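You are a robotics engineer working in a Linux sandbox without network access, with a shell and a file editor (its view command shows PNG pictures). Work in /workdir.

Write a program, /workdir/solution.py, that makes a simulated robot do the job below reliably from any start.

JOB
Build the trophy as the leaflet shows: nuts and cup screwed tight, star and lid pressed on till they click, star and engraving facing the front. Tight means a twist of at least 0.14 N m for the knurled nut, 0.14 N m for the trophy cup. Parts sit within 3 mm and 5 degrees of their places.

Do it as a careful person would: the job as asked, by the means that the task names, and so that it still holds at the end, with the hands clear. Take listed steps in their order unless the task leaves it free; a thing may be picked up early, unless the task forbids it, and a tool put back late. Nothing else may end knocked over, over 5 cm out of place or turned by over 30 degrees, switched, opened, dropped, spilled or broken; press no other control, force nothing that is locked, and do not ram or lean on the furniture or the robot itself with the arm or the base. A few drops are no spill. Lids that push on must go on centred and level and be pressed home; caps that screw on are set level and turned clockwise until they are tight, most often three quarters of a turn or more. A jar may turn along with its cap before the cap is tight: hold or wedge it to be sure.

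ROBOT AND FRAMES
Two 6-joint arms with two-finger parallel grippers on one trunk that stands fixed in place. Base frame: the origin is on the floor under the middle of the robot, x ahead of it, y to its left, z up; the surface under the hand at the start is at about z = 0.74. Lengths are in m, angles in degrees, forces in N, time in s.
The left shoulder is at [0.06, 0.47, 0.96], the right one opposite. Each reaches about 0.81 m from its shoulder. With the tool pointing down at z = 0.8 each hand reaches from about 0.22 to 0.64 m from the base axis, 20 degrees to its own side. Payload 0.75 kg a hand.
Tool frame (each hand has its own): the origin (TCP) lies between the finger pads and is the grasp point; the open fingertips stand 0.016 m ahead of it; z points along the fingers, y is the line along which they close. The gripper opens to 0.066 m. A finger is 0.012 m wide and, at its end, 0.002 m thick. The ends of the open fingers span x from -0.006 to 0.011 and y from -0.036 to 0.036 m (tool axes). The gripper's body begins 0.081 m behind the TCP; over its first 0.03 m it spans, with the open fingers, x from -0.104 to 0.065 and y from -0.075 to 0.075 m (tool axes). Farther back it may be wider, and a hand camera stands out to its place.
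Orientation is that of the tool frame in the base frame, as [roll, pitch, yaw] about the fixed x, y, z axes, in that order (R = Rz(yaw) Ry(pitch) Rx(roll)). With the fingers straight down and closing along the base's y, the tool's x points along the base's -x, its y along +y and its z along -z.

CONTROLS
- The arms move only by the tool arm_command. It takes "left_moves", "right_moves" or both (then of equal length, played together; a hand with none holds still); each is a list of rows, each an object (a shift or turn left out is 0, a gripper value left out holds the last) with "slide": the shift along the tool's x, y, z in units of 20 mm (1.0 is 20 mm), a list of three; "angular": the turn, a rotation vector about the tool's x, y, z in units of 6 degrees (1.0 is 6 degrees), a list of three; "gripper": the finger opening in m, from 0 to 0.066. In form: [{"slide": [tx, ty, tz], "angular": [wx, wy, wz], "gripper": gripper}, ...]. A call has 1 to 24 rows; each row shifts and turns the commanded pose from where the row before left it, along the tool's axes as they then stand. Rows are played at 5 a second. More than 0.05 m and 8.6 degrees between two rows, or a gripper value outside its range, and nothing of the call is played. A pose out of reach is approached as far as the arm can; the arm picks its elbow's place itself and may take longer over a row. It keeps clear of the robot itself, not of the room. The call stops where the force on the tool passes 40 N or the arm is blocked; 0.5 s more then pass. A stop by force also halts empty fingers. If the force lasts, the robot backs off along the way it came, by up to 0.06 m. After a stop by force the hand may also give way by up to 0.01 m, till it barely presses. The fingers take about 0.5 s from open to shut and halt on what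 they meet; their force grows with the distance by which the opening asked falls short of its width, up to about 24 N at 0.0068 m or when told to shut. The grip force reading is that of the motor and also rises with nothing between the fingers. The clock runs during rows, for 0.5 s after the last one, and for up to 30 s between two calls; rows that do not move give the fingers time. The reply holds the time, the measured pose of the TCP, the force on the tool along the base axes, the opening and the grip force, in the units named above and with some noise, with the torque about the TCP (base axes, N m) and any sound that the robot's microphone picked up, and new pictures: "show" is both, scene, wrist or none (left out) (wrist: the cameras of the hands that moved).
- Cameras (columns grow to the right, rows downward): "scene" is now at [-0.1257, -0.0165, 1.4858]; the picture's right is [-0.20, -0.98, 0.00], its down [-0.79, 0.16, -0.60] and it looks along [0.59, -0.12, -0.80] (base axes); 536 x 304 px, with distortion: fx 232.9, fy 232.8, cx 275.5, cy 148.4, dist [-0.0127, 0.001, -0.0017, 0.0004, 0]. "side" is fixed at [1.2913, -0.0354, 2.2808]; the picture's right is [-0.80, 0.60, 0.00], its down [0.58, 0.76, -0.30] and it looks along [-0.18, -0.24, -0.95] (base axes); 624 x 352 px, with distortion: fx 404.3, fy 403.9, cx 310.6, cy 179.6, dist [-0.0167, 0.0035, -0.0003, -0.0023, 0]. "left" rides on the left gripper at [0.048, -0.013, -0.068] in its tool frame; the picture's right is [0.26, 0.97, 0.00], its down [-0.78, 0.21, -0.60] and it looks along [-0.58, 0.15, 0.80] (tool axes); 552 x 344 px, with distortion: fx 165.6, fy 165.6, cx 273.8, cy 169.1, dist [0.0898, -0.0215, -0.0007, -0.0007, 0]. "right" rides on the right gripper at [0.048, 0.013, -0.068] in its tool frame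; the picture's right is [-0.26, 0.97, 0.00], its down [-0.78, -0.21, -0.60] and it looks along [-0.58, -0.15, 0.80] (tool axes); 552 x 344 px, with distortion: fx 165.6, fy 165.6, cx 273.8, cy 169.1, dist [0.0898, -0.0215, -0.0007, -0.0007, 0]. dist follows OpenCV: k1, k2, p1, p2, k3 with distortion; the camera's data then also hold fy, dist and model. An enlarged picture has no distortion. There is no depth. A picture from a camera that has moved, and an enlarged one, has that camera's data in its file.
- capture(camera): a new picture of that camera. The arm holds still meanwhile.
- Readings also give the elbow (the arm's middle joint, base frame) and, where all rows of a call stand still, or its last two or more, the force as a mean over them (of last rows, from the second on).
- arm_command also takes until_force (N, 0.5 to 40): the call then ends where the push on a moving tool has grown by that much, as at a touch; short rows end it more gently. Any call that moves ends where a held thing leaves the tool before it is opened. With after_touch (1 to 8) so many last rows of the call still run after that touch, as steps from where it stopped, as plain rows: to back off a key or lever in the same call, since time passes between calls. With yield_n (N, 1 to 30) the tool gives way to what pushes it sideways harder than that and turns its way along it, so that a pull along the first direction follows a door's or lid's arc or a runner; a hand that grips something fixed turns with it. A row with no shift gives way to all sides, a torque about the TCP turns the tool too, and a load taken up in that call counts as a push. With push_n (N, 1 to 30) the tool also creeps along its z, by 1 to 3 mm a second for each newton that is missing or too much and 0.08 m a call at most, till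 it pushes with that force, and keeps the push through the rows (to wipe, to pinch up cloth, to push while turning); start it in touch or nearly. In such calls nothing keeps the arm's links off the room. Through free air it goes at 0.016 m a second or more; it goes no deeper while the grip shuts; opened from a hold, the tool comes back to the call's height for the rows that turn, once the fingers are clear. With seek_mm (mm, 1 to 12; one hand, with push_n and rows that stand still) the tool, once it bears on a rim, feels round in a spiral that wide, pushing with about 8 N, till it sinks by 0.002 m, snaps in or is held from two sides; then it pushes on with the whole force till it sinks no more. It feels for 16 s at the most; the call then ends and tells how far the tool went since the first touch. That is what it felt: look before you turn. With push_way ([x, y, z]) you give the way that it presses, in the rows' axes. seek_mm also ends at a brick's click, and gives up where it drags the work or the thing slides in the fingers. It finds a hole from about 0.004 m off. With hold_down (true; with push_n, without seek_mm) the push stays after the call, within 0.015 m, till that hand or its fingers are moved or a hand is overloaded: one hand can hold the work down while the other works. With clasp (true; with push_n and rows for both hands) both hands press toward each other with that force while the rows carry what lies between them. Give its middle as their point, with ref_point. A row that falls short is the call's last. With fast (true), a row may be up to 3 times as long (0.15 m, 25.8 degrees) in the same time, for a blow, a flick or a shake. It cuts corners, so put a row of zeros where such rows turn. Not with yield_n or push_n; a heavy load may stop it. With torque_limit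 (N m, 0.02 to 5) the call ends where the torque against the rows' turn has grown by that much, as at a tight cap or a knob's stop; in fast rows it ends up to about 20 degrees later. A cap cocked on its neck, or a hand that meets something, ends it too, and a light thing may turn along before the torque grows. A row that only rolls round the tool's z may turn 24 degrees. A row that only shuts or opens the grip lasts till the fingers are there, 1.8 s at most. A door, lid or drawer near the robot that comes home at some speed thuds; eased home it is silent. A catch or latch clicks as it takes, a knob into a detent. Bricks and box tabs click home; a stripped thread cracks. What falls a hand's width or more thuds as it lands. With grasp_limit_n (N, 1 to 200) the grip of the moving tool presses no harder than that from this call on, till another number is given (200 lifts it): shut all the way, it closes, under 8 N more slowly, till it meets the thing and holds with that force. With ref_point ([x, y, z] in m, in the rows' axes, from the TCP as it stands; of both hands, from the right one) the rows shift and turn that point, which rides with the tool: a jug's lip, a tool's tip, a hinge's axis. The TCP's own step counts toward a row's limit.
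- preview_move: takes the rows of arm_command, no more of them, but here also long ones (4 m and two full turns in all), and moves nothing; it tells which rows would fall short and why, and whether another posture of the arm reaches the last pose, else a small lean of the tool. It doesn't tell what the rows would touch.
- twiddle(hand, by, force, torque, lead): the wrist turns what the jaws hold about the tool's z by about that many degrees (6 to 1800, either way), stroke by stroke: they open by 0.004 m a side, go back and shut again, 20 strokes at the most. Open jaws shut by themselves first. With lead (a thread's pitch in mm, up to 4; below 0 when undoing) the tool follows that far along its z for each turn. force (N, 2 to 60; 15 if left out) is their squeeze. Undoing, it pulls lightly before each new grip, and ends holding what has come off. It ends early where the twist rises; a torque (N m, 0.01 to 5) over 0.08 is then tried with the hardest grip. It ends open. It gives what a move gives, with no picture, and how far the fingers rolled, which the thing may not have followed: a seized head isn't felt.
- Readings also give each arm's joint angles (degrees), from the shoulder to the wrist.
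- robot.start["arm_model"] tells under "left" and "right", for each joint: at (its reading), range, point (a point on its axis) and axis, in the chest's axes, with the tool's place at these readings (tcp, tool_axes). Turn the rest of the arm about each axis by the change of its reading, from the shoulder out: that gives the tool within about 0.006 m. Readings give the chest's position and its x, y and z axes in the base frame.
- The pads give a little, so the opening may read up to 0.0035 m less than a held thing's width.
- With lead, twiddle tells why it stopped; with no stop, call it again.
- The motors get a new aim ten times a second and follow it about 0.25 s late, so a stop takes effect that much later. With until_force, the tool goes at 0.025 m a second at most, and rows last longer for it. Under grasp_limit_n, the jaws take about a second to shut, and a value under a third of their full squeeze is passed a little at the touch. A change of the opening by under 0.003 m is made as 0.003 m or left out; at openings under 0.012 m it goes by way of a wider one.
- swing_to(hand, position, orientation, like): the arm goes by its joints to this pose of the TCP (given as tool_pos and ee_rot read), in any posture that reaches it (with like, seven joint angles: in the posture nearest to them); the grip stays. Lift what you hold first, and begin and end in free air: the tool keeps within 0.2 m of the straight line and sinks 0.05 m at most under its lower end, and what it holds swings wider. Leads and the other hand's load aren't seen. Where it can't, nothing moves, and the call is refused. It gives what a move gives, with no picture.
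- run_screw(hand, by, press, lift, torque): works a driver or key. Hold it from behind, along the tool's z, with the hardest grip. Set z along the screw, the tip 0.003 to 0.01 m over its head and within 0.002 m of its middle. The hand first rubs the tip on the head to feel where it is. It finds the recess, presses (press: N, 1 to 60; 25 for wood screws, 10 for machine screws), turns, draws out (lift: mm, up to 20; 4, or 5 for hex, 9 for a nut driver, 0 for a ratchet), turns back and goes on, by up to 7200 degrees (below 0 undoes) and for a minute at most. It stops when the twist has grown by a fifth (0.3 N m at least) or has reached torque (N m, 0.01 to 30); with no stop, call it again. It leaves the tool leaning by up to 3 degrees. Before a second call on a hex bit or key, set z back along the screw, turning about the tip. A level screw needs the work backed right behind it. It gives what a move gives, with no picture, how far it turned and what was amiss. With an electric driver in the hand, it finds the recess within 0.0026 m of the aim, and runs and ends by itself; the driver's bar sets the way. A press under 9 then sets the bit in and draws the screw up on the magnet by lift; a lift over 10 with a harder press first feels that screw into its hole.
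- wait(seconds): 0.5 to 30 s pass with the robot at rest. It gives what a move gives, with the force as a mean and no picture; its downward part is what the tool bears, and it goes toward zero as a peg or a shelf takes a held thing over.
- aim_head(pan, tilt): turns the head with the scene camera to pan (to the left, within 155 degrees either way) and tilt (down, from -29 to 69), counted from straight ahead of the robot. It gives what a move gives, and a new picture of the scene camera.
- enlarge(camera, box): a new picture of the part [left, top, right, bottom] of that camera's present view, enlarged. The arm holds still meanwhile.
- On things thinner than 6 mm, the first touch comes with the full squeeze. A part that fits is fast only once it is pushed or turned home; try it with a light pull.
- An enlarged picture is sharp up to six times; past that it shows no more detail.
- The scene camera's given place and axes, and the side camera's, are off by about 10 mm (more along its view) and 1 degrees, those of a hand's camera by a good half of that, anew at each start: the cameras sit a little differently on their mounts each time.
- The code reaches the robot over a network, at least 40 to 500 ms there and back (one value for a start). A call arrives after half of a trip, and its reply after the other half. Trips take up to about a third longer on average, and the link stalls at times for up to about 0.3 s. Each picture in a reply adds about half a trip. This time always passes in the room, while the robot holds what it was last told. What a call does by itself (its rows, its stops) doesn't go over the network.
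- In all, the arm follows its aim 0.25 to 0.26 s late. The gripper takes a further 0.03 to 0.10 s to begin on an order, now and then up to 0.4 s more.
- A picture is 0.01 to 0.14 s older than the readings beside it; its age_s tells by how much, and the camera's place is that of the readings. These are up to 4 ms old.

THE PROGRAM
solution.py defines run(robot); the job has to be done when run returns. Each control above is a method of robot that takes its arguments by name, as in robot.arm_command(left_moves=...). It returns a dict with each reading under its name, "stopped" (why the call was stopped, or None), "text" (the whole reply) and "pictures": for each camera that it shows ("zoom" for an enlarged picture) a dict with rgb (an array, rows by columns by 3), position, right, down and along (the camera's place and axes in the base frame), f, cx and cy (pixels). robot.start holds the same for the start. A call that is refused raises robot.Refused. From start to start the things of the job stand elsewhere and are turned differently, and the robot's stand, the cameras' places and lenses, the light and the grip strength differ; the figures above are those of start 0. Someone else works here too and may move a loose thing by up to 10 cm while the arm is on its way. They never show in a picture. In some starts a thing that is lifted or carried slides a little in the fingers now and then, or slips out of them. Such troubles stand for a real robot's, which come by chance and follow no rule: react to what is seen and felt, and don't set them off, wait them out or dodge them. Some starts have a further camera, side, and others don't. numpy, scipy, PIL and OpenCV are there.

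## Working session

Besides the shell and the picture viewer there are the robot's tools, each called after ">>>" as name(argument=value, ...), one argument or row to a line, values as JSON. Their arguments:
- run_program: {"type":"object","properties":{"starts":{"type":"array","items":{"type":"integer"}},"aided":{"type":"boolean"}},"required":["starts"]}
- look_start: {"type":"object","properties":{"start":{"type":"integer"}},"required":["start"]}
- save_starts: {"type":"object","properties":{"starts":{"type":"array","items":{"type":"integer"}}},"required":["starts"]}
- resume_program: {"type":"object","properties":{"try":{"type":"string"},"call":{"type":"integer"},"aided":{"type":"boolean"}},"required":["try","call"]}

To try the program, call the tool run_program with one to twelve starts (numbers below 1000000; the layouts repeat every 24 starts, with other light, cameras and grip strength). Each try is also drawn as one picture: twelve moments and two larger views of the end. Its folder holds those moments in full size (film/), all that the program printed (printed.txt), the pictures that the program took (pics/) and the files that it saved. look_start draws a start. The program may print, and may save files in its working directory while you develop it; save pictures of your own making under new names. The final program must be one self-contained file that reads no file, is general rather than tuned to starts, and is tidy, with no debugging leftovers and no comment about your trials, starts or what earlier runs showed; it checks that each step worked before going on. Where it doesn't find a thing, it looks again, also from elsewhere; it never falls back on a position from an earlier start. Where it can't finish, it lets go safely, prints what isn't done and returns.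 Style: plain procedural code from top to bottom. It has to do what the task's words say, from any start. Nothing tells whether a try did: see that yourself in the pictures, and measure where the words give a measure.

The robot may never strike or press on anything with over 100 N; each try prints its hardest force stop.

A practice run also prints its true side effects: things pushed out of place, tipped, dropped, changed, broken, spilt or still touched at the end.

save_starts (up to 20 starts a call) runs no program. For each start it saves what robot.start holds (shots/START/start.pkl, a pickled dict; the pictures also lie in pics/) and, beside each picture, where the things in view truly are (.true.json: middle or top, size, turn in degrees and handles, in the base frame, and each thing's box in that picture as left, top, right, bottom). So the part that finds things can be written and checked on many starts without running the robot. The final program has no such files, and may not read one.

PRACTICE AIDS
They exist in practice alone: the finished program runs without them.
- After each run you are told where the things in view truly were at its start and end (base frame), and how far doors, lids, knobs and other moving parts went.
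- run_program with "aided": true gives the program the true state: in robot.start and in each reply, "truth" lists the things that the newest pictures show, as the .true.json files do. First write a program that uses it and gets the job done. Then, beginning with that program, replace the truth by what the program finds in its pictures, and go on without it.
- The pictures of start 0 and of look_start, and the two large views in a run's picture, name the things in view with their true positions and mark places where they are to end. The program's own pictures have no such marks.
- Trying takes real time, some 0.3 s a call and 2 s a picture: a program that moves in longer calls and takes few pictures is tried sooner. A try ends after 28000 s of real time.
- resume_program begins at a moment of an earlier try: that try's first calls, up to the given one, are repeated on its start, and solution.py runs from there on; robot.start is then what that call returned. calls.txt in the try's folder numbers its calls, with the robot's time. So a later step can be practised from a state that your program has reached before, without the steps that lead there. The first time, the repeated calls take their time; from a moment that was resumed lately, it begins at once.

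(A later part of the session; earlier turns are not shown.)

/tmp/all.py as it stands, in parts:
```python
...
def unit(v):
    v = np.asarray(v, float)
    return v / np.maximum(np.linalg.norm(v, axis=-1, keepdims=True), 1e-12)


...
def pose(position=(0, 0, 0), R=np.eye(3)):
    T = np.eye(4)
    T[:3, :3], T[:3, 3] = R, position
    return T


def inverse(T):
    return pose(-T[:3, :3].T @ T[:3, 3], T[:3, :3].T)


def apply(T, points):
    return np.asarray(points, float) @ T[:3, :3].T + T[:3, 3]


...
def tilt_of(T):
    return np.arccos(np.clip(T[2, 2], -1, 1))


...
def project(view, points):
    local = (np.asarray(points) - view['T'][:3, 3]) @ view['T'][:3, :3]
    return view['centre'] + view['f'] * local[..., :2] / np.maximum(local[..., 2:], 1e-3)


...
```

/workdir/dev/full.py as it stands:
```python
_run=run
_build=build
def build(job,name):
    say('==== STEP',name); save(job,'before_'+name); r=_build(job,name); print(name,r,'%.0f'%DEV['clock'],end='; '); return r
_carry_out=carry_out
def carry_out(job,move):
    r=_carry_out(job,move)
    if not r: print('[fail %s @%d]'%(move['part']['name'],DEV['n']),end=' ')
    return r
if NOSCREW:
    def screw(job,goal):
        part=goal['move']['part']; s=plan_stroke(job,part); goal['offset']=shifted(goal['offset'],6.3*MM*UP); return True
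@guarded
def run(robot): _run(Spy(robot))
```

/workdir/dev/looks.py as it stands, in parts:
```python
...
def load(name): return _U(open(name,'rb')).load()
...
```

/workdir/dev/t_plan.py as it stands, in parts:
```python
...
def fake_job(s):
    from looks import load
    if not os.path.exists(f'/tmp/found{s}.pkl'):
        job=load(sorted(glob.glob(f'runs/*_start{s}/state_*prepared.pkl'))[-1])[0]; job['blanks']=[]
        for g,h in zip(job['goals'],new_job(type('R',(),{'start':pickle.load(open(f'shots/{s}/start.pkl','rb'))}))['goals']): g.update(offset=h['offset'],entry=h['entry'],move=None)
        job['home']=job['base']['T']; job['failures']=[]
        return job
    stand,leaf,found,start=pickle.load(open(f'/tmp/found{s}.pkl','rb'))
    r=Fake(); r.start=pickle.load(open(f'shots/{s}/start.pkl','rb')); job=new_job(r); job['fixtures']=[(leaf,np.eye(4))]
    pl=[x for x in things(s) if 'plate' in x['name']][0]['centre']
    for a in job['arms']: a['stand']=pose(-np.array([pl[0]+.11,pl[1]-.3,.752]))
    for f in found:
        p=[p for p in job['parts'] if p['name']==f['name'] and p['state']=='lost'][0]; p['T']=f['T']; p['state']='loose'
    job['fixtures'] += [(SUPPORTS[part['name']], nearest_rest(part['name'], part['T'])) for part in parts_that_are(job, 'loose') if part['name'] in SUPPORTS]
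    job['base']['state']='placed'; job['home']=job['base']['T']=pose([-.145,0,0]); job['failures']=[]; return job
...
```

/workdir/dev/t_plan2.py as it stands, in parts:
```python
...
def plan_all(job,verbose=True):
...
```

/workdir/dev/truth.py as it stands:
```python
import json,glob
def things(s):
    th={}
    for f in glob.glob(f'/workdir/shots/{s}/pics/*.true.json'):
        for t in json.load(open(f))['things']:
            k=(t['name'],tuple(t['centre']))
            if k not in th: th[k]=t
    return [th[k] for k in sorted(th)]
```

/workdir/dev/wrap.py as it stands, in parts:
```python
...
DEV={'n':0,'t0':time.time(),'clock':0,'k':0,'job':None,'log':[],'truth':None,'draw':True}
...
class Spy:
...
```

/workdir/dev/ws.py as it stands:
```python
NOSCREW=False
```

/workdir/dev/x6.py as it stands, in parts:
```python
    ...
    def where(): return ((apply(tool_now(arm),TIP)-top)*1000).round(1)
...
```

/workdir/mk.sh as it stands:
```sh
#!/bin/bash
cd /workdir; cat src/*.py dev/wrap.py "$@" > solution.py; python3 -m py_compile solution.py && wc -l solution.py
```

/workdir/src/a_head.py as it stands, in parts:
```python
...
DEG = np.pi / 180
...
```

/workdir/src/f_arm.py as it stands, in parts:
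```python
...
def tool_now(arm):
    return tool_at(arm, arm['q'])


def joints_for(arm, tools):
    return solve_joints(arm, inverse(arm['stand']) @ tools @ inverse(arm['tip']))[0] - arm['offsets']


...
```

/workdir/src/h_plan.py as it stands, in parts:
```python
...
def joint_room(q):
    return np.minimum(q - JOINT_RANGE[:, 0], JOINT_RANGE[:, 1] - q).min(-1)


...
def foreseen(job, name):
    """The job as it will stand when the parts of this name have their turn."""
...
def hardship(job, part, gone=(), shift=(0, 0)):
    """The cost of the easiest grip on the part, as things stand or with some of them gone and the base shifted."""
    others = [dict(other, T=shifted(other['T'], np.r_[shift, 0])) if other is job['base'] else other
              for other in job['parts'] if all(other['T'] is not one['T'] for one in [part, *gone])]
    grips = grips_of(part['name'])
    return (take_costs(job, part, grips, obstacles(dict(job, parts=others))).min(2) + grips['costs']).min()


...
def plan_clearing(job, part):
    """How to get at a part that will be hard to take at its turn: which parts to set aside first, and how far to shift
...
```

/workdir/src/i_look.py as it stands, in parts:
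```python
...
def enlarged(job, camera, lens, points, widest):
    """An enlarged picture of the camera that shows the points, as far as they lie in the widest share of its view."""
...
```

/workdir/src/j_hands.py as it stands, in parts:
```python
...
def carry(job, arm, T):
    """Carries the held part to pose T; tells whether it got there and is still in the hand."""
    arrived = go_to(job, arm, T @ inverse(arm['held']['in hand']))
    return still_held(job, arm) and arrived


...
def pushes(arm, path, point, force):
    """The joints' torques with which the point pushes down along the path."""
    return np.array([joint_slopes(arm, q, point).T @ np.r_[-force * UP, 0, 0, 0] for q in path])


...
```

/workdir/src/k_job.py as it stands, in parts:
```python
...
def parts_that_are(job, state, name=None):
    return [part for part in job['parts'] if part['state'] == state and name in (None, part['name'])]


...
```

```bash
cd /workdir && sed -i "s/job\['home'\]=job\['base'\]\['T'\]; job\['failures'\]=\[\]/job['home']=job['base']['T']; [a.update(failures=[]) for a in job['arms']]/" dev/t_plan.py && ./mk.sh dev/ws.py dev/full.py
(nice -n 19 ./py dev/t_plan2.py 2 3 4 5 6 7 8 9 14 15 16 17 18 19 > /tmp/plan_c.txt 2>&1 &)
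```

```text
2389 solution.py
```

>>> run_program(
  starts=[24,36],
)

```text
start 24: the program ran to its end; ended at 1374 s after 651 calls; force stops 0; side effects: none; picture: runs/033_start24/film.png
truly, at the start (base frame, m): wide column foot middle [0.444, 0.095, 0.758], turned 33.0 degrees; tall column middle [0.547, 0.231, 0.787], turned -118.0 degrees; wide column foot middle [0.429, -0.122, 0.754], turned 104.0 degrees; tall column middle [0.371, -0.241, 0.756], turned -91.0 degrees; upper deck middle [0.69, 0.225, 0.799], turned -90.0 degrees; small riser middle [0.695, -0.158, 0.759], turned 49.0 degrees; short column middle [0.624, -0.409, 0.768], turned -72.0 degrees; flat collar middle [0.498, -0.429, 0.756], turned -110.0 degrees; engraved plate middle [0.595, 0.235, 0.768], turned -90.0 degrees; knurled nut middle [0.5, 0.185, 0.758], turned -90.0 degrees; knurled nut middle [0.5, -0.315, 0.758], turned -90.0 degrees; star ornament middle [0.421, -0.003, 0.749], turned -7.0 degrees; trophy cup middle [0.695, -0.265, 0.785], turned -90.0 degrees; trophy lid middle [0.695, -0.375, 0.771], turned -90.0 degrees; trophy base middle [0.56, -0.065, 0.821], turned -90.0 degrees; red job board middle [0.705, -0.065, 0.75], turned -90.0 degrees
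truly, at the end (base frame, m): wide column foot middle [0.575, -0.01, 0.788], turned 80.0 degrees; tall column middle [0.575, -0.01, 0.829], turned 169.0 degrees; wide column foot middle [0.574, -0.121, 0.788], turned 0.0 degrees; tall column middle [0.573, -0.122, 0.829], turned 48.0 degrees; upper deck middle [0.573, -0.067, 0.903], turned -91.0 degrees; small riser middle [0.573, -0.067, 0.885], turned -16.0 degrees; short column middle [0.573, -0.066, 0.908], turned 0.0 degrees; flat collar middle [0.573, -0.066, 0.928], turned -2.0 degrees; engraved plate middle [0.52, -0.064, 0.798], turned -91.0 degrees; knurled nut middle [0.575, -0.009, 0.884], turned 126.0 degrees; knurled nut middle [0.574, -0.121, 0.884], turned 30.0 degrees; star ornament middle [0.574, -0.065, 0.813], turned 89.0 degrees; trophy cup middle [0.573, -0.067, 0.965], turned 80.0 degrees; trophy lid middle [0.573, -0.067, 1.011], turned -98.0 degrees
star True 222; foot True 323; tall column True 420; plate True 478; deck True 516; nut True 957; riser True 1002; short column True 1044; collar True 1084; cup True 1335; lid True 1368; The trophy is built.

start 36: the program ran to its end; ended at 1367 s after 657 calls; force stops 0; side effects: none; picture: runs/033_start36/film.png
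truly, at the start (base frame, m): wide column foot middle [0.678, 0.171, 0.758], turned 93.0 degrees; tall column middle [0.329, 0.247, 0.756], turned -99.0 degrees; wide column foot middle [0.411, 0.107, 0.758], turned 152.0 degrees; tall column middle [0.493, -0.164, 0.787], turned -98.0 degrees; upper deck middle [0.64, 0.375, 0.799], turned -90.0 degrees; small riser middle [0.547, -0.053, 0.759], turned 95.0 degrees; short column middle [0.363, -0.238, 0.756], turned 119.0 degrees; flat collar middle [0.59, -0.304, 0.756], turned 173.0 degrees; engraved plate middle [0.545, 0.385, 0.768], turned -90.0 degrees; knurled nut middle [0.45, 0.335, 0.758], turned -90.0 degrees; knurled nut middle [0.45, -0.165, 0.758], turned -90.0 degrees; star ornament middle [0.539, 0.248, 0.761], turned 14.0 degrees; trophy cup middle [0.665, -0.147, 0.776], turned -29.0 degrees; trophy lid middle [0.645, -0.225, 0.771], turned -90.0 degrees; trophy base middle [0.51, 0.085, 0.821], turned -90.0 degrees; red job board middle [0.655, 0.085, 0.75], turned -90.0 degrees
truly, at the end (base frame, m): wide column foot middle [0.525, 0.03, 0.788], turned 42.0 degrees; tall column middle [0.525, 0.142, 0.829], turned 118.0 degrees; wide column foot middle [0.526, 0.142, 0.788], turned 69.0 degrees; tall column middle [0.525, 0.029, 0.829], turned -25.0 degrees; upper deck middle [0.526, 0.085, 0.903], turned -90.0 degrees; small riser middle [0.527, 0.085, 0.885], turned 95.0 degrees; short column middle [0.526, 0.086, 0.908], turned 44.0 degrees; flat collar middle [0.526, 0.086, 0.928], turned 161.0 degrees; engraved plate middle [0.471, 0.086, 0.798], turned -91.0 degrees; knurled nut middle [0.526, 0.141, 0.884], turned -28.0 degrees; knurled nut middle [0.525, 0.029, 0.884], turned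 148.0 degrees; star ornament middle [0.526, 0.085, 0.813], turned 89.0 degrees; trophy cup middle [0.526, 0.085, 0.965], turned 30.0 degrees; trophy lid middle [0.526, 0.085, 1.011], turned -111.0 degrees
star True 181; foot True 270; tall column True 388; plate True 425; deck True 464; nut True 897; riser True 931; short column True 973; collar True 1010; cup True 1317; lid True 1359; The trophy is built.
```

```bash
cd /workdir; cat /tmp/plan_c.txt; cat > /tmp/s.py <<'EOF'
import sys; sys.path.insert(0,'/workdir/dev')
from truth import things
for s in range(20):
    T=things(s); print(s,[(t['yaw'],t['tilt']) for t in T if 'star' in t['name']],[(t['yaw'],t['tilt']) for t in T if 'plate' in t['name'] or 'deck' in t['name']],end=' | ')
print([t for t in T if 'star' in t['name']])
EOF
./py /tmp/s.py; for r in 033_start24 033_start36; do echo $r; grep -E "==|enter calls|judge|SOUND|STOPPED|False|search|put_back|finish" runs/$r/log.txt | grep -vE "settle|has_room|torque grew|twist False|firm_stroke|STEP" | sed -E 's/ +/ /g; s/calls 0 t[0-9]+ //; s/ q\[[^]]*\]//g; s/-0\. /0 /g' | cut -d' ' -f2,5- | cut -c1-120; done
```

```text
2 [foot ['tall column'] [0. 0.] tall~6.9 ] star~12.5 starL4.4 footR4.6 cupR6.8 148s
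3 starL4.4 foot~12.0 cupR4.7 126s
4 star~14.3 starL5.7 cupR5.1 108s
5 starL7.0 NO foot 90s
6 star~11.0 starL4.7 121s
7 [short column [] [0. 0.] shor~7.8 ] starL4.9 cup~10.8 139s
8 starL4.7 tallL5.5 82s
9 starL6.2 LOST nut 62s
14 starL5.2 cupR4.7 86s
15 [foot [] [0. 0.] foot~10.0 ] starL3.7 shorR5.1 cupR4.8 118s
16 star~11.6 starL5.4 tallL4.6 98s
17 starL5.6 cup~9.7 102s
18 star~10.8 starL4.8 cupR5.0 107s
19 [star ['tall column'] [-55.   0.] tall~6.8 drag 4.3 az18 ln36 q[50,53,64,-33,36,56] star~10.3 ] star~10.3 starL4.3 cupR7.0 171s
0 [(-7.0, 100)] [(-90.0, 0), (-90.0, 0)] | 1 [(-18.0, 100)] [(-90.0, 0), (-90.0, 0)] | 2 [(-128.0, 100)] [(-90.0, 0), (-90.0, 0)] | 3 [(27.0, 90)] [(-90.0, 0), (-90.0, 0)] | 4 [(-95.0, 100)] [(-90.0, 0), (-90.0, 0)] | 5 [(-147.0, 100)] [(-90.0, 0), (-90.0, 0)] | 6 [(-139.0, 100)] [(-90.0, 0), (-90.0, 0)] | 7 [(-64.0, 100)] [(-90.0, 0), (-90.0, 0)] | 8 [(-91.0, 100)] [(-90.0, 0), (-90.0, 0)] | 9 [(-93.0, 112)] [(-90.0, 0), (-90.0, 0)] | 10 [(-66.0, 100)] [(-90.0, 0), (-90.0, 0)] | 11 [(171.0, 100)] [(-90.0, 0), (-90.0, 0)] | 12 [(14.0, 100)] [(-90.0, 0), (-90.0, 0)] | 13 [(-166.0, 100)] [(-90.0, 0), (-90.0, 0)] | 14 [(85.0, 100)] [(-90.0, 0), (-90.0, 0)] | 15 [(101.0, 100)] [(-90.0, 0), (-90.0, 0)] | 16 [(-168.0, 100)] [(-90.0, 0), (-90.0, 0)] | 17 [(-51.0, 114)] [(-90.0, 0), (-90.0, 0)] | 18 [(-87.0, 109)] [(-90.0, 0), (-90.0, 0)] | 19 [(-161.0, 100)] [(-90.0, 0), (-90.0, 0)] | [{'name': 'star ornament', 'centre': [0.604, 0.03, 0.761], 'size': [0.04, 0.025, 0.061], 'yaw': -161.0, 'tilt': 100, 'foot_top_z': [0.743, 0.779], 'box': [192, 172, 205, 185]}]
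033_start24
42 plan_aside == ASIDE riser right 9.3 az15 ln36 -> az-19 ln36 [-145. -175.]
59 plan_move == star right 14.6 h10 az28 ln24 -> az-48 ln24 RELAY [-205. -140.] t100 rough0
77 plan_move == star right 5.2 h10 az-17 ln54 -> az18 ln48 UP 
92 enter calls 4 t11 True at [-0.4 -0.7 2.7 0. 0 0.2]
96 SOUND heard snap
101 judge calls 1 t1 star felt False done True
101 plan_move == foot right 3.5 h7 az78 ln7 -> az60 ln32 
120 enter calls 6 t15 True at [ -0.9 -1. 101.2 -0.5 0.4 0.2]
128 judge calls 1 t1 foot felt False done True
128 plan_move == foot left 4.1 h7 az-94 ln39 -> az-44 ln40 
145 enter calls 4 t9 True at [-0.1 0.6 99.3 1.2 1. -0.4]
152 judge calls 1 t1 foot felt True done True
152 plan_move == tall column left 3.0 h35 az22 ln40 -> az-49 ln40 
166 enter calls 3 t5 True at [ 0.5 -0.2 92.3 0.2 0.2 0 ]
172 judge calls 1 t1 tall column felt True done True
172 plan_move == tall column right 3.0 h35 az176 ln36 UP -> az70 ln52 
189 enter calls 4 t7 True at [-0.3 -0.4 89.8 -0.2 0. -0.4]
197 judge calls 1 t1 tall column felt True done True
197 plan_move == plate left 5.8 h23 az-91 ln52 -> az-89 ln52 
226 enter calls 16 t48 True at [-0.2 -2.3 4.6 -0.6 -0.5 0.5]
236 judge calls 1 t1 plate felt True done True
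236 plan_move == deck left 3.3 h38 az-52 ln48 -> az-53 ln48 
252 enter calls 5 t9 True at [-0.2 0.7 20.6 0.2 0.2 0.3]
259 judge calls 1 t1 deck felt True done True
259 plan_move == nut right 3.0 h9 az100 ln20 -> az60 ln20 
278 enter calls 5 t17 True at [ 0.2 0.4 6.8 0 0.2 0 ]
285 judge calls 1 t1 nut felt False done False
286 plan_stroke == stroke right az90 ln36 110 cost 4.3
344 finish calls 59 t482 
344 plan_move == nut left 3.7 h9 az-80 ln40 -> az-20 ln40 
361 enter calls 5 t16 True at [ 0.9 0.4 7.2 0.4 0.3 0 ]
368 judge calls 1 t1 nut felt False done False
369 plan_stroke == stroke left az-10 ln48 70 cost 6.5
446 finish calls 78 t526 
446 plan_move == riser right 3.4 h7 az69 ln31 -> az39 ln32 
464 enter calls 6 t11 True at [-0.7 -0.1 58.2 -0.5 0.9 -0.1]
472 judge calls 1 t1 riser felt True done True
472 plan_move == short column right 2.6 h18 az-33 ln32 -> az39 ln32 
489 enter calls 6 t9 True at [-1. -1.2 40.2 -0.7 1.2 -0.2]
497 judge calls 1 t1 short column felt True done True
497 plan_move == collar right 2.3 h7 az-62 ln32 -> az44 ln32 
512 enter calls 3 t4 True at [ 0. -0.4 14.2 -0.4 0.4 -0.2]
519 judge calls 1 t1 collar felt True done True
519 plan_move == cup right 2.9 h54 az37 ln39 -> az58 ln40 
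537 enter calls 5 t14 True at [-0.5 -1.4 6.8 -0.8 0.9 0.4]
544 judge calls 1 t1 cup felt False done False
545 plan_stroke == stroke right az69 ln44 70 cost 6.0
628 finish calls 84 t589 
628 plan_move == lid right 2.9 h28 az37 ln39 -> az29 ln40 
642 enter calls 4 t8 True at [ 0.1 -0.3 3.4 -0.6 1.1 -0.1]
645 SOUND heard snap
650 judge calls 1 t1 lid felt False done True
033_start36
41 plan_move == star left 10.8 h8 az-51 ln5 -> az119 ln3 RELAY [-220. 359.] t100 rough0
58 plan_move == star left 4.5 h10 az-77 ln50 -> az18 ln52 UP 
78 enter calls 5 t9 True at [ 0. 0.9 3.9 0.3 0. -0.5]
82 SOUND heard snap
87 judge calls 1 t1 star felt False done True
87 plan_move == foot left 3.4 h7 az7 ln36 -> az-74 ln36 
106 enter calls 6 t12 True at [ -0.1 0.8 102.7 -0.1 -0.1 0.3]
112 judge calls 1 t1 foot felt True done True
112 plan_move == foot left 4.8 h7 az-20 ln40 -> az-69 ln40 
125 enter calls 3 t9 True at [ 0.7 -0.2 104.3 0.3 0.6 0.2]
132 judge calls 1 t1 foot felt True done True
132 plan_move == tall column right 2.8 h35 az-20 ln40 -> az50 ln40 
152 enter calls 6 t11 True at [-0.3 -0.4 88.3 -0.9 0.7 0.2]
163 judge calls 1 t1 tall column felt True done True
163 plan_move == tall column left 2.8 h35 az170 ln40 UP -> az-79 ln48 
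179 enter calls 3 t4 True at [-0.2 0.1 92.5 0.5 0.1 -0.4]
186 judge calls 1 t1 tall column felt True done True
186 plan_move == plate left 2.4 h23 az-93 ln11 -> az-89 ln11 
205 enter calls 8 t23 True at [-1.2 0.8 3.2 0.6 0.6 -0.3]
212 judge calls 1 t1 plate felt True done True
212 plan_move == deck left 2.2 h38 az-24 ln24 -> az-25 ln24 
227 enter calls 2 t3 True at [-0.1 0 21.2 0.5 0.7 -0.1]
235 judge calls 1 t1 deck felt True done True
235 plan_move == nut left 2.6 h9 az79 ln11 -> az-9 ln11 
253 enter calls 6 t14 True at [0.2 0.5 6.4 0.2 0.1 0.3]
260 judge calls 1 t1 nut felt False done False
261 plan_stroke == stroke left az20 ln19 140 cost 3.9
312 finish calls 52 t411 
312 plan_move == nut right 3.5 h9 az-13 ln40 -> az69 ln40 
329 enter calls 5 t10 True at [-0.2 0.2 8.6 -0.2 0.4 0.1]
336 judge calls 1 t1 nut felt False done False
337 plan_stroke == stroke right az79 ln43 70 cost 6.2
429 finish calls 93 t563 
429 plan_move == riser right 4.4 h7 az66 ln51 -> az64 ln52 
445 enter calls 6 t13 True at [ 0.7 -0.2 60.5 0 -0.1 -0.1]
451 judge calls 1 t1 riser felt True done True
451 plan_move == short column right 3.1 h18 az126 ln47 -> az49 ln48 
469 enter calls 5 t8 True at [0 -0.6 45.4 -0.3 0.1 0 ]
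475 judge calls 1 t1 short column felt True done True
475 plan_move == collar right 3.0 h7 az57 ln48 -> az55 ln47 
490 enter calls 5 t9 True at [-0.6 -0.3 10. -0.2 0.3 0.1]
497 judge calls 1 t1 collar felt True done True
497 plan_move == cup right 9.8 h54 az-5 ln43 UP -> az0 ln40 RELAY [-235. -175.] t0 rough0
516 plan_move == cup left 2.7 h53 az-61 ln36 -> az-19 ln36 
536 enter calls 5 t9 True at [-0.3 0.8 6.1 0.6 0.9 0.1]
543 judge calls 1 t1 cup felt False done False
544 plan_stroke == stroke left az20 ln43 110 cost 4.4
629 finish calls 86 t583 
629 plan_move == lid right 3.7 h28 az61 ln55 -> az40 ln56 
646 enter calls 4 t7 True at [ 0.4 0.5 1.3 -0.8 0.5 0. ]
650 SOUND heard snap
655 judge calls 1 t1 lid felt False done True
```

View /workdir/runs/033_start24/film.png

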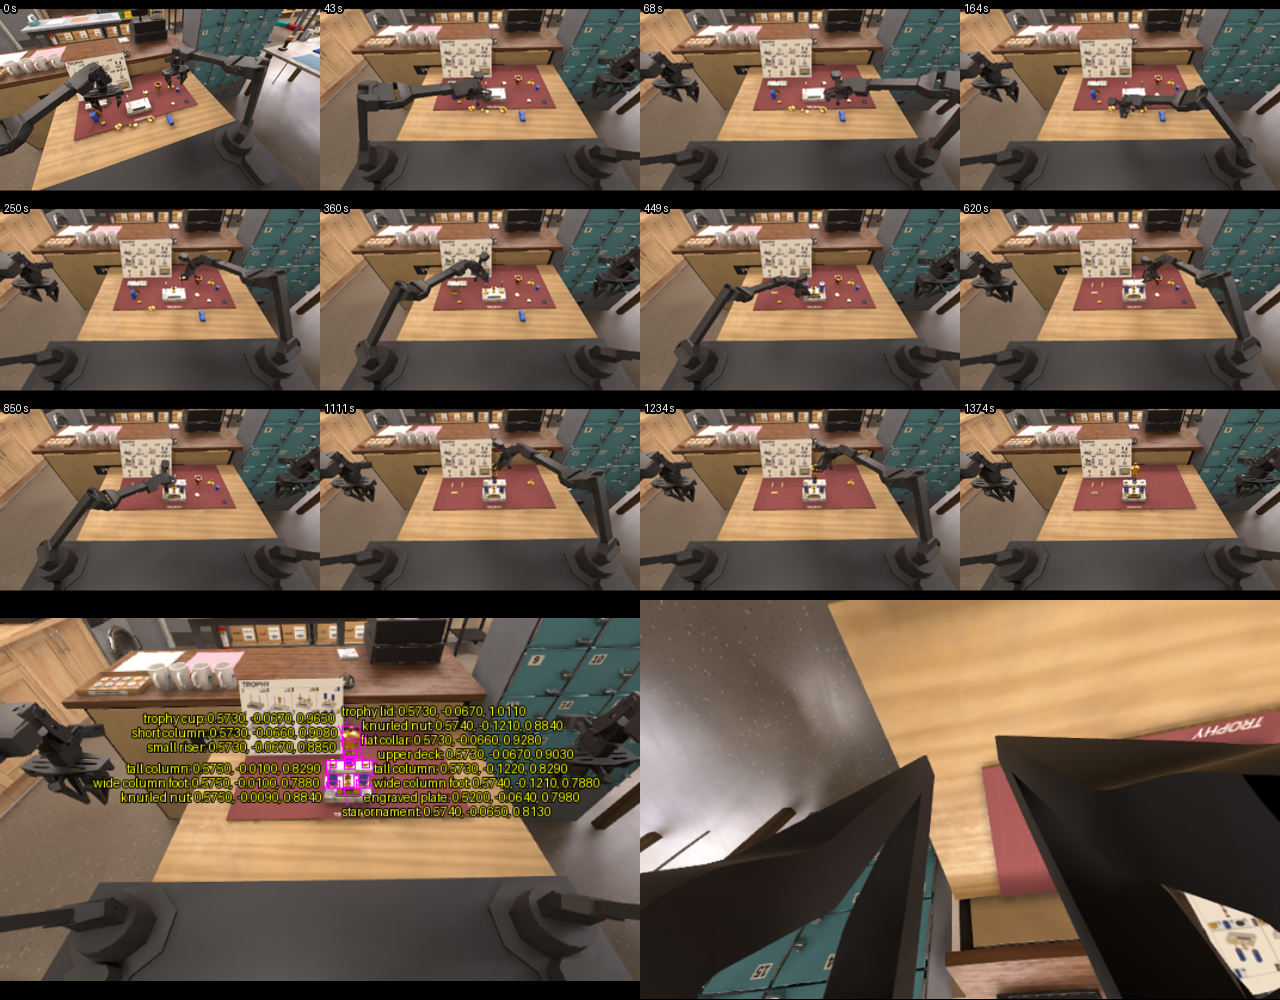

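```bash
cd /workdir && cat dev/looks.py | head -30; cat > /tmp/back.py <<'EOF'
import sys; sys.path.insert(0,'/workdir/dev')
from dv import *
from looks import load
out=[]
for f in sorted(glob.glob('runs/03[1-3]_start*/look_*.pkl')):
    job,hand,views,truth=load(f)
    st=[p for p in job['parts'] if p['name']=='star' and p['state']=='placed']
    if not st: continue
    c=apply(st[0]['T'],[0,0,.04])
    for i,v in enumerate(views):
        d=v['T'][:3,3]-c; u=project(v,c[None])[0]
        if np.all(u>10) and np.all(u<v['size']-10): out.append((round(d[0]/np.linalg.norm(d),2),f,i,u.round()))
out.sort(key=lambda o:-o[0])
for o in out[:12]: print(o)
print(out[-3:])
EOF
./py /tmp/back.py
```

```text
from dv import *
import pickle
class _U(pickle.Unpickler):
    def persistent_load(s,k): return SOLIDS[k]
def load(name): return _U(open(name,'rb')).load()
def load_look(f):
    job,hand,views,truth=load(f); arm=[a for a in job['arms'] if a['hand']==hand][0]; out=[]
    for v in views:
        rgb=cv2.imdecode(v['rgb'],1); R=v['T'][:3,:3]
        w=make_view({'rgb':rgb,'f':v['f'],'cx':v['centre'][0],'cy':v['centre'][1],'right':R[:,0],'down':R[:,1],'along':R[:,2],'position':v['T'][:3,3]})
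        w['screens']=fingers_at(v['T']@inverse(arm['mount']),arm['width']); w['sure']=v['sure']; out.append(w)
    return job,arm,out,truth
(np.float64(0.3), 'runs/032_start1/look_1007.pkl', 0, array([538., 201.]))
(np.float64(0.29), 'runs/032_start1/look_0873.pkl', 0, array([524., 206.]))
(np.float64(0.28), 'runs/032_start1/look_0820.pkl', 0, array([513., 211.]))
(np.float64(0.19), 'runs/032_start1/look_1269.pkl', 0, array([505., 262.]))
(np.float64(0.19), 'runs/032_start1/look_1322.pkl', 0, array([498., 257.]))
(np.float64(0.14), 'runs/031_start1/look_0987.pkl', 0, array([265., 140.]))
(np.float64(0.14), 'runs/031_start1/look_0987.pkl', 1, array([191.,  31.]))
(np.float64(0.14), 'runs/031_start1/look_1036.pkl', 0, array([265., 127.]))
(np.float64(0.14), 'runs/031_start1/look_1036.pkl', 1, array([198.,  35.]))
(np.float64(0.1), 'runs/031_start1/look_0579.pkl', 0, array([246., 180.]))
(np.float64(0.1), 'runs/031_start1/look_0579.pkl', 1, array([186., 197.]))
(np.float64(0.1), 'runs/031_start1/look_0628.pkl', 0, array([247., 181.]))
[(np.float64(-0.63), 'runs/033_start36/look_0197.pkl', 1, array([419., 259.])), (np.float64(-0.71), 'runs/032_start11/look_0303.pkl', 0, array([379., 155.])), (np.float64(-0.71), 'runs/032_start11/look_0303.pkl', 1, array([415., 249.]))]
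```

```bash
cd /workdir && ls runs/033_start36/look_00[4-8]*; cat > dev/x_back.py <<'EOF'
@guarded
def run(robot):
    job,hand,_,_=load('/workdir/runs/033_start36/look_%04d.pkl'%N0); job['robot']=Spy(robot); DEV['n']=N0
    arm=[a for a in job['arms'] if a['hand']==hand][0]; part=arm['held']
    eye=job['head']['T'][:3,3]; rng=np.random.default_rng(0)
    cam=apply(inverse(part['in hand']),arm['mount'][:3,3]); seen=np.sign(cam[0])
    for way,tag in ((-seen,'back'),(seen,'front')):
        Ts=np.array([pose(rng.uniform([-.36,-.05,.2],[-.2,.25,.35]),Rotation.random(random_state=k).as_matrix()) for k in range(6000)])
        tools=Ts@inverse(part['in hand']); q=joints_for(arm,tools)
        facing=way*np.sum(Ts[:,:3,0]*unit(eye-Ts[:,:3,3]),1)
        clear=np.sum(tools[:,:3,2]*unit(eye-Ts[:,:3,3]),1)
        score=np.where((joint_room(q)>8*DEG)&(tools[:,2,2]<0.2)&(clear>-0.45),facing,-1); k=score.argmax()
        print(tag,score[k],carry(job,arm,Ts[k]))
        part['T']=tool_now(arm)@part['in hand']
        pic=enlarged(job,'scene',job['head'],apply(part['T'],[[0,0,.03]]),0.2)
        cv2.imwrite('star_%s.png'%tag,pic['rgb'][:,:,::-1])
EOF
grep -n "measure_held star" runs/033_start36/log.txt | cut -c1-60
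```

```text
runs/033_start36/look_0041.pkl
runs/033_start36/look_0045.pkl
runs/033_start36/look_0052.pkl
runs/033_start36/look_0058.pkl
runs/033_start36/look_0061.pkl
runs/033_start36/look_0073.pkl
runs/033_start36/look_0080.pkl
runs/033_start36/look_0087.pkl
70:  52   124   203    fit measure_held star sh0.89 n242 su1
71:  52   124   203    fit measure_held star sh0.89 n243 su0
72:  52   124   203    fit measure_held star sh0.84 n240 su0
106:  73   165   269    fit measure_held star sh0.87 n221 su
107:  73   165   270    fit measure_held star sh0.86 n221 su
108:  73   165   270    fit measure_held star sh0.80 n221 su
119:  80   171   282    fit measure_held star sh0.86 n221 su
120:  80   171   282    fit measure_held star sh0.86 n221 su
121:  80   171   282    fit measure_held star sh0.86 n221 su
```

```bash
cd /workdir && echo "N0=52" > /tmp/n0.py && ./mk.sh /tmp/n0.py dev/x_back.py && sed -n 50,54p runs/033_start36/calls.txt | cut -c1-150
```

```text
2391 solution.py
50 120.6 s arm_command
51 123.7 s arm_command
52 123.9 s enlarge
53 126.7 s arm_command
54 127.8 s arm_command
```

>>> resume_program(
  try="033_start36",
  call=52,
  aided=true,
)

```text
start 36: the program ran to its end; ended at 147 s after 7 calls; force stops 0; side effects: tr star is still touched; picture: runs/034_start36/film.png
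truly, at the start (base frame, m): wide column foot middle [0.678, 0.171, 0.758], turned 93.0 degrees; tall column middle [0.329, 0.247, 0.756], turned -99.0 degrees; wide column foot middle [0.411, 0.107, 0.758], turned 152.0 degrees; tall column middle [0.493, -0.164, 0.787], turned -98.0 degrees; upper deck middle [0.64, 0.375, 0.799], turned -90.0 degrees; small riser middle [0.547, -0.053, 0.759], turned 95.0 degrees; short column middle [0.363, -0.238, 0.756], turned 119.0 degrees; flat collar middle [0.59, -0.304, 0.756], turned 173.0 degrees; engraved plate middle [0.545, 0.385, 0.768], turned -90.0 degrees; knurled nut middle [0.45, 0.335, 0.758], turned -90.0 degrees; knurled nut middle [0.45, -0.165, 0.758], turned -90.0 degrees; star ornament middle [0.539, 0.248, 0.761], turned 14.0 degrees; trophy cup middle [0.665, -0.147, 0.776], turned -29.0 degrees; trophy lid middle [0.645, -0.225, 0.771], turned -90.0 degrees; trophy base middle [0.51, 0.085, 0.821], turned -90.0 degrees; red job board middle [0.655, 0.085, 0.75], turned -90.0 degrees
truly, at the end (base frame, m): wide column foot middle [0.678, 0.171, 0.758], turned 93.0 degrees; tall column middle [0.329, 0.247, 0.756], turned -99.0 degrees; wide column foot middle [0.411, 0.107, 0.758], turned 152.0 degrees; tall column middle [0.493, -0.164, 0.787], turned -97.0 degrees; upper deck middle [0.64, 0.375, 0.799], turned -90.0 degrees; small riser middle [0.547, -0.053, 0.759], turned 95.0 degrees; short column middle [0.363, -0.238, 0.756], turned 119.0 degrees; flat collar middle [0.59, -0.304, 0.756], turned 173.0 degrees; engraved plate middle [0.545, 0.385, 0.768], turned -90.0 degrees; knurled nut middle [0.45, 0.335, 0.758], turned -90.0 degrees; knurled nut middle [0.45, -0.165, 0.758],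 turned -90.0 degrees; star ornament middle [0.346, 0.129, 1.105], turned 69.0 degrees; trophy cup middle [0.667, -0.145, 0.776], turned 0.0 degrees; trophy lid middle [0.645, -0.225, 0.771], turned -90.0 degrees; trophy base middle [0.51, 0.085, 0.821], turned -90.0 degrees
back 0.8404889986866165 True
front 0.6388301737384117 True
```

```bash
cd /workdir && ./py - <<'EOF' 2>/dev/null || true
EOF
cat > /tmp/m.py <<'EOF'
import cv2, numpy as np
a=[cv2.imread('/workdir/runs/034_start36/star_%s.png'%t) for t in('back','front')]
h,w=a[0].shape[:2]
a=[cv2.resize(x[h//2-90:h//2+90,w//2-110:w//2+110],None,fx=2.6,fy=2.6,interpolation=cv2.INTER_CUBIC) for x in a]
cv2.imwrite('/tmp/star2.png',np.hstack(a))
EOF
./py /tmp/m.py
```

```text
(no output)
```

View /tmp/star2.png

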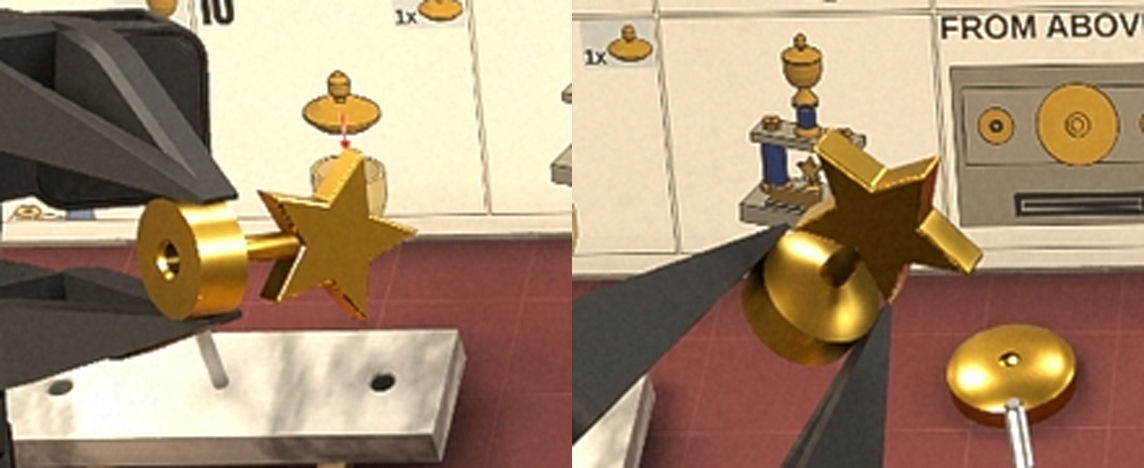

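```bash
cd /workdir && ./mk.sh dev/ws.py dev/full.py
cat dev/t_why.py | head -40; cat > /tmp/l5.py <<'EOF'
import sys; sys.path.insert(0,'/workdir/dev')
from t_plan2 import *
job=fake_job(5)
for p in job['parts']: print(p['name'],p['state'],(p['T'][:3,3]*1000).round(),'%.0f'%(tilt_of(p['T'])/DEG))
print(job['arms'][0]['stand'][:3,3])
for p in parts_that_are(job,'loose','foot'):
    print(hardship(job,p),hardship(foreseen(job,'foot'),p),plan_clearing(job,p))
print(plan_all(job))
EOF
./py /tmp/l5.py 2>&1 | cut -c1-200 | head -40
```

```text
2389 solution.py
from t_plan import *
def topview(job,mark=(),scale=1.0):
    W=int(1000*scale);H=int(480*scale); im=np.full((H,W,3),200,np.uint8)
    px=lambda p:np.c_[(0.5-p[:,1])*1000*scale,(0.12-p[:,0])*1000*scale].astype(np.int32)
    cv2.fillPoly(im,[px(np.array([[-1,-1],[-1,1],[1,1],[1,-1]])*MAT_HALF)],(170,90,90))
    for solid,T in job['fixtures']:
        for p in solid['pieces']: cv2.fillPoly(im,[cv2.convexHull(px(apply(T,p['corners'])))],(120,120,120))
    for part in job['parts']:
        if part['T'] is None: continue
        c={'grey':(230,230,230),'blue':(60,90,230)}.get(COLOURS.get(part['name']),(240,200,40))
        for p in SOLIDS[part['name']]['pieces']:
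            h=cv2.convexHull(px(apply(part['T'],p['corners']))); cv2.fillPoly(im,[h],c); cv2.polylines(im,[h],True,(0,255,0) if part['name'] in mark else (0,0,0),1)
    return im
if __name__=='__main__':
    ims=[]
    for s in [int(a) for a in sys.argv[1:]]:
        job=fake_job(s); im=topview(job,(),0.62); cv2.putText(im,str(s),(5,25),0,.8,(0,0,0),2); ims.append(im)
    sheet(ims,3)
base placed [-145.    0.    0.] 0
star loose [-73. 177.  14.] 100
foot loose [-337.  -76.  -12.] 0
foot loose [-138. -164.   -0.] 0
tall column loose [ -10. -397.    0.] 0
tall column loose [   3. -131.    0.] 0
plate loose [-114.  298.   -0.] 0
deck loose [-15. 290.   8.] 0
nut loose [-201.  209.   -0.] 0
nut loose [-204. -250.   -0.] 0
riser loose [-156. -321.   -0.] 1
short column loose [-220. -169.    0.] 0
collar loose [-323. -201.  -12.] 0
cup loose [  -9. -200.    0.] 0
lid loose [ -10. -310.   -0.] 0
[-0.66 -0.04 -0.75]
1.1050075731960245 1.1050075731960245 None
1.3190678154137867 1.3190678154137867 None
  star l 7.0 h10  az-80 ln38 UP q[-13,50,78,-51,48,-106] -> az18 ln64 q[-60,68,48,70,69,-110]   r2 r4
  foot r 3.5 h7  az2 ln31 q[71,41,95,-48,41,105] -> az45 ln32 q[44,50,66,1,31,-2]   r2 r4
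  tall column r 2.6 h35  az41 ln32 q[4,44,79,34,35,-62] -> az29 ln32 q[47,48,64,-14,39,26]   r4 r4
  tall column r 4.4 h54  az57 ln48 q[25,60,51,45,34,-63] -> az49 ln48 q[51,57,48,-1,27,1]   r4 r3
  plate l 2.7 h23  az-92 ln12 q[-11,41,82,-15,55,89] -> az-90 ln11 q[-44,54,50,-9,67,49]   r2 r3
  deck l 2.3 h38  az-39 ln27 q[-10,44,75,-22,38,45] -> az-40 ln27 q[-44,42,58,2,52,-5]   r4 r3
  nut l 2.7 h9  az-99 ln11 q[-25,35,98,-16,45,86] -> az-10 ln11 q[-41,49,45,6,76,-32]   r3 r3
  nut r 3.3 h9  az99 ln32 q[20,38,99,46,47,-113] -> az70 ln32 q[39,46,56,20,52,-40]   r2 r3
  riser r 3.5 h7  az79 ln39 q[7,38,103,62,44,-122] -> az50 ln40 q[47,47,56,3,37,-5]   r2 r3
  short column r 2.6 h18  az96 ln39 q[28,39,98,60,44,-114] -> az40 ln40 q[49,46,53,-9,41,14]   r4 r4
  collar r 2.5 h7  az112 ln39 q[29,35,115,64,45,-136] -> az55 ln40 q[46,46,51,9,45,-13]   r3 r4
  cup r 3.1 h53  az53 ln47 q[20,51,70,58,29,-78] -> az70 ln48 q[41,43,50,29,47,-41]   r3 r4
  lid r 3.0 h28  az-20 ln51 q[30,51,79,-75,39,108] -> az59 ln52 q[44,37,55,21,39,-27]   r3 r3
['starL7.0', 'footR3.5', 'NO foot', 'tallR2.6', 'tallR4.4', 'platL2.7', 'deckL2.3', 'nutL2.7', 'nutR3.3', 'riseR3.5', 'shorR2.6', 'collR2.5', 'cupR3.1', 'lidR3.0']
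```

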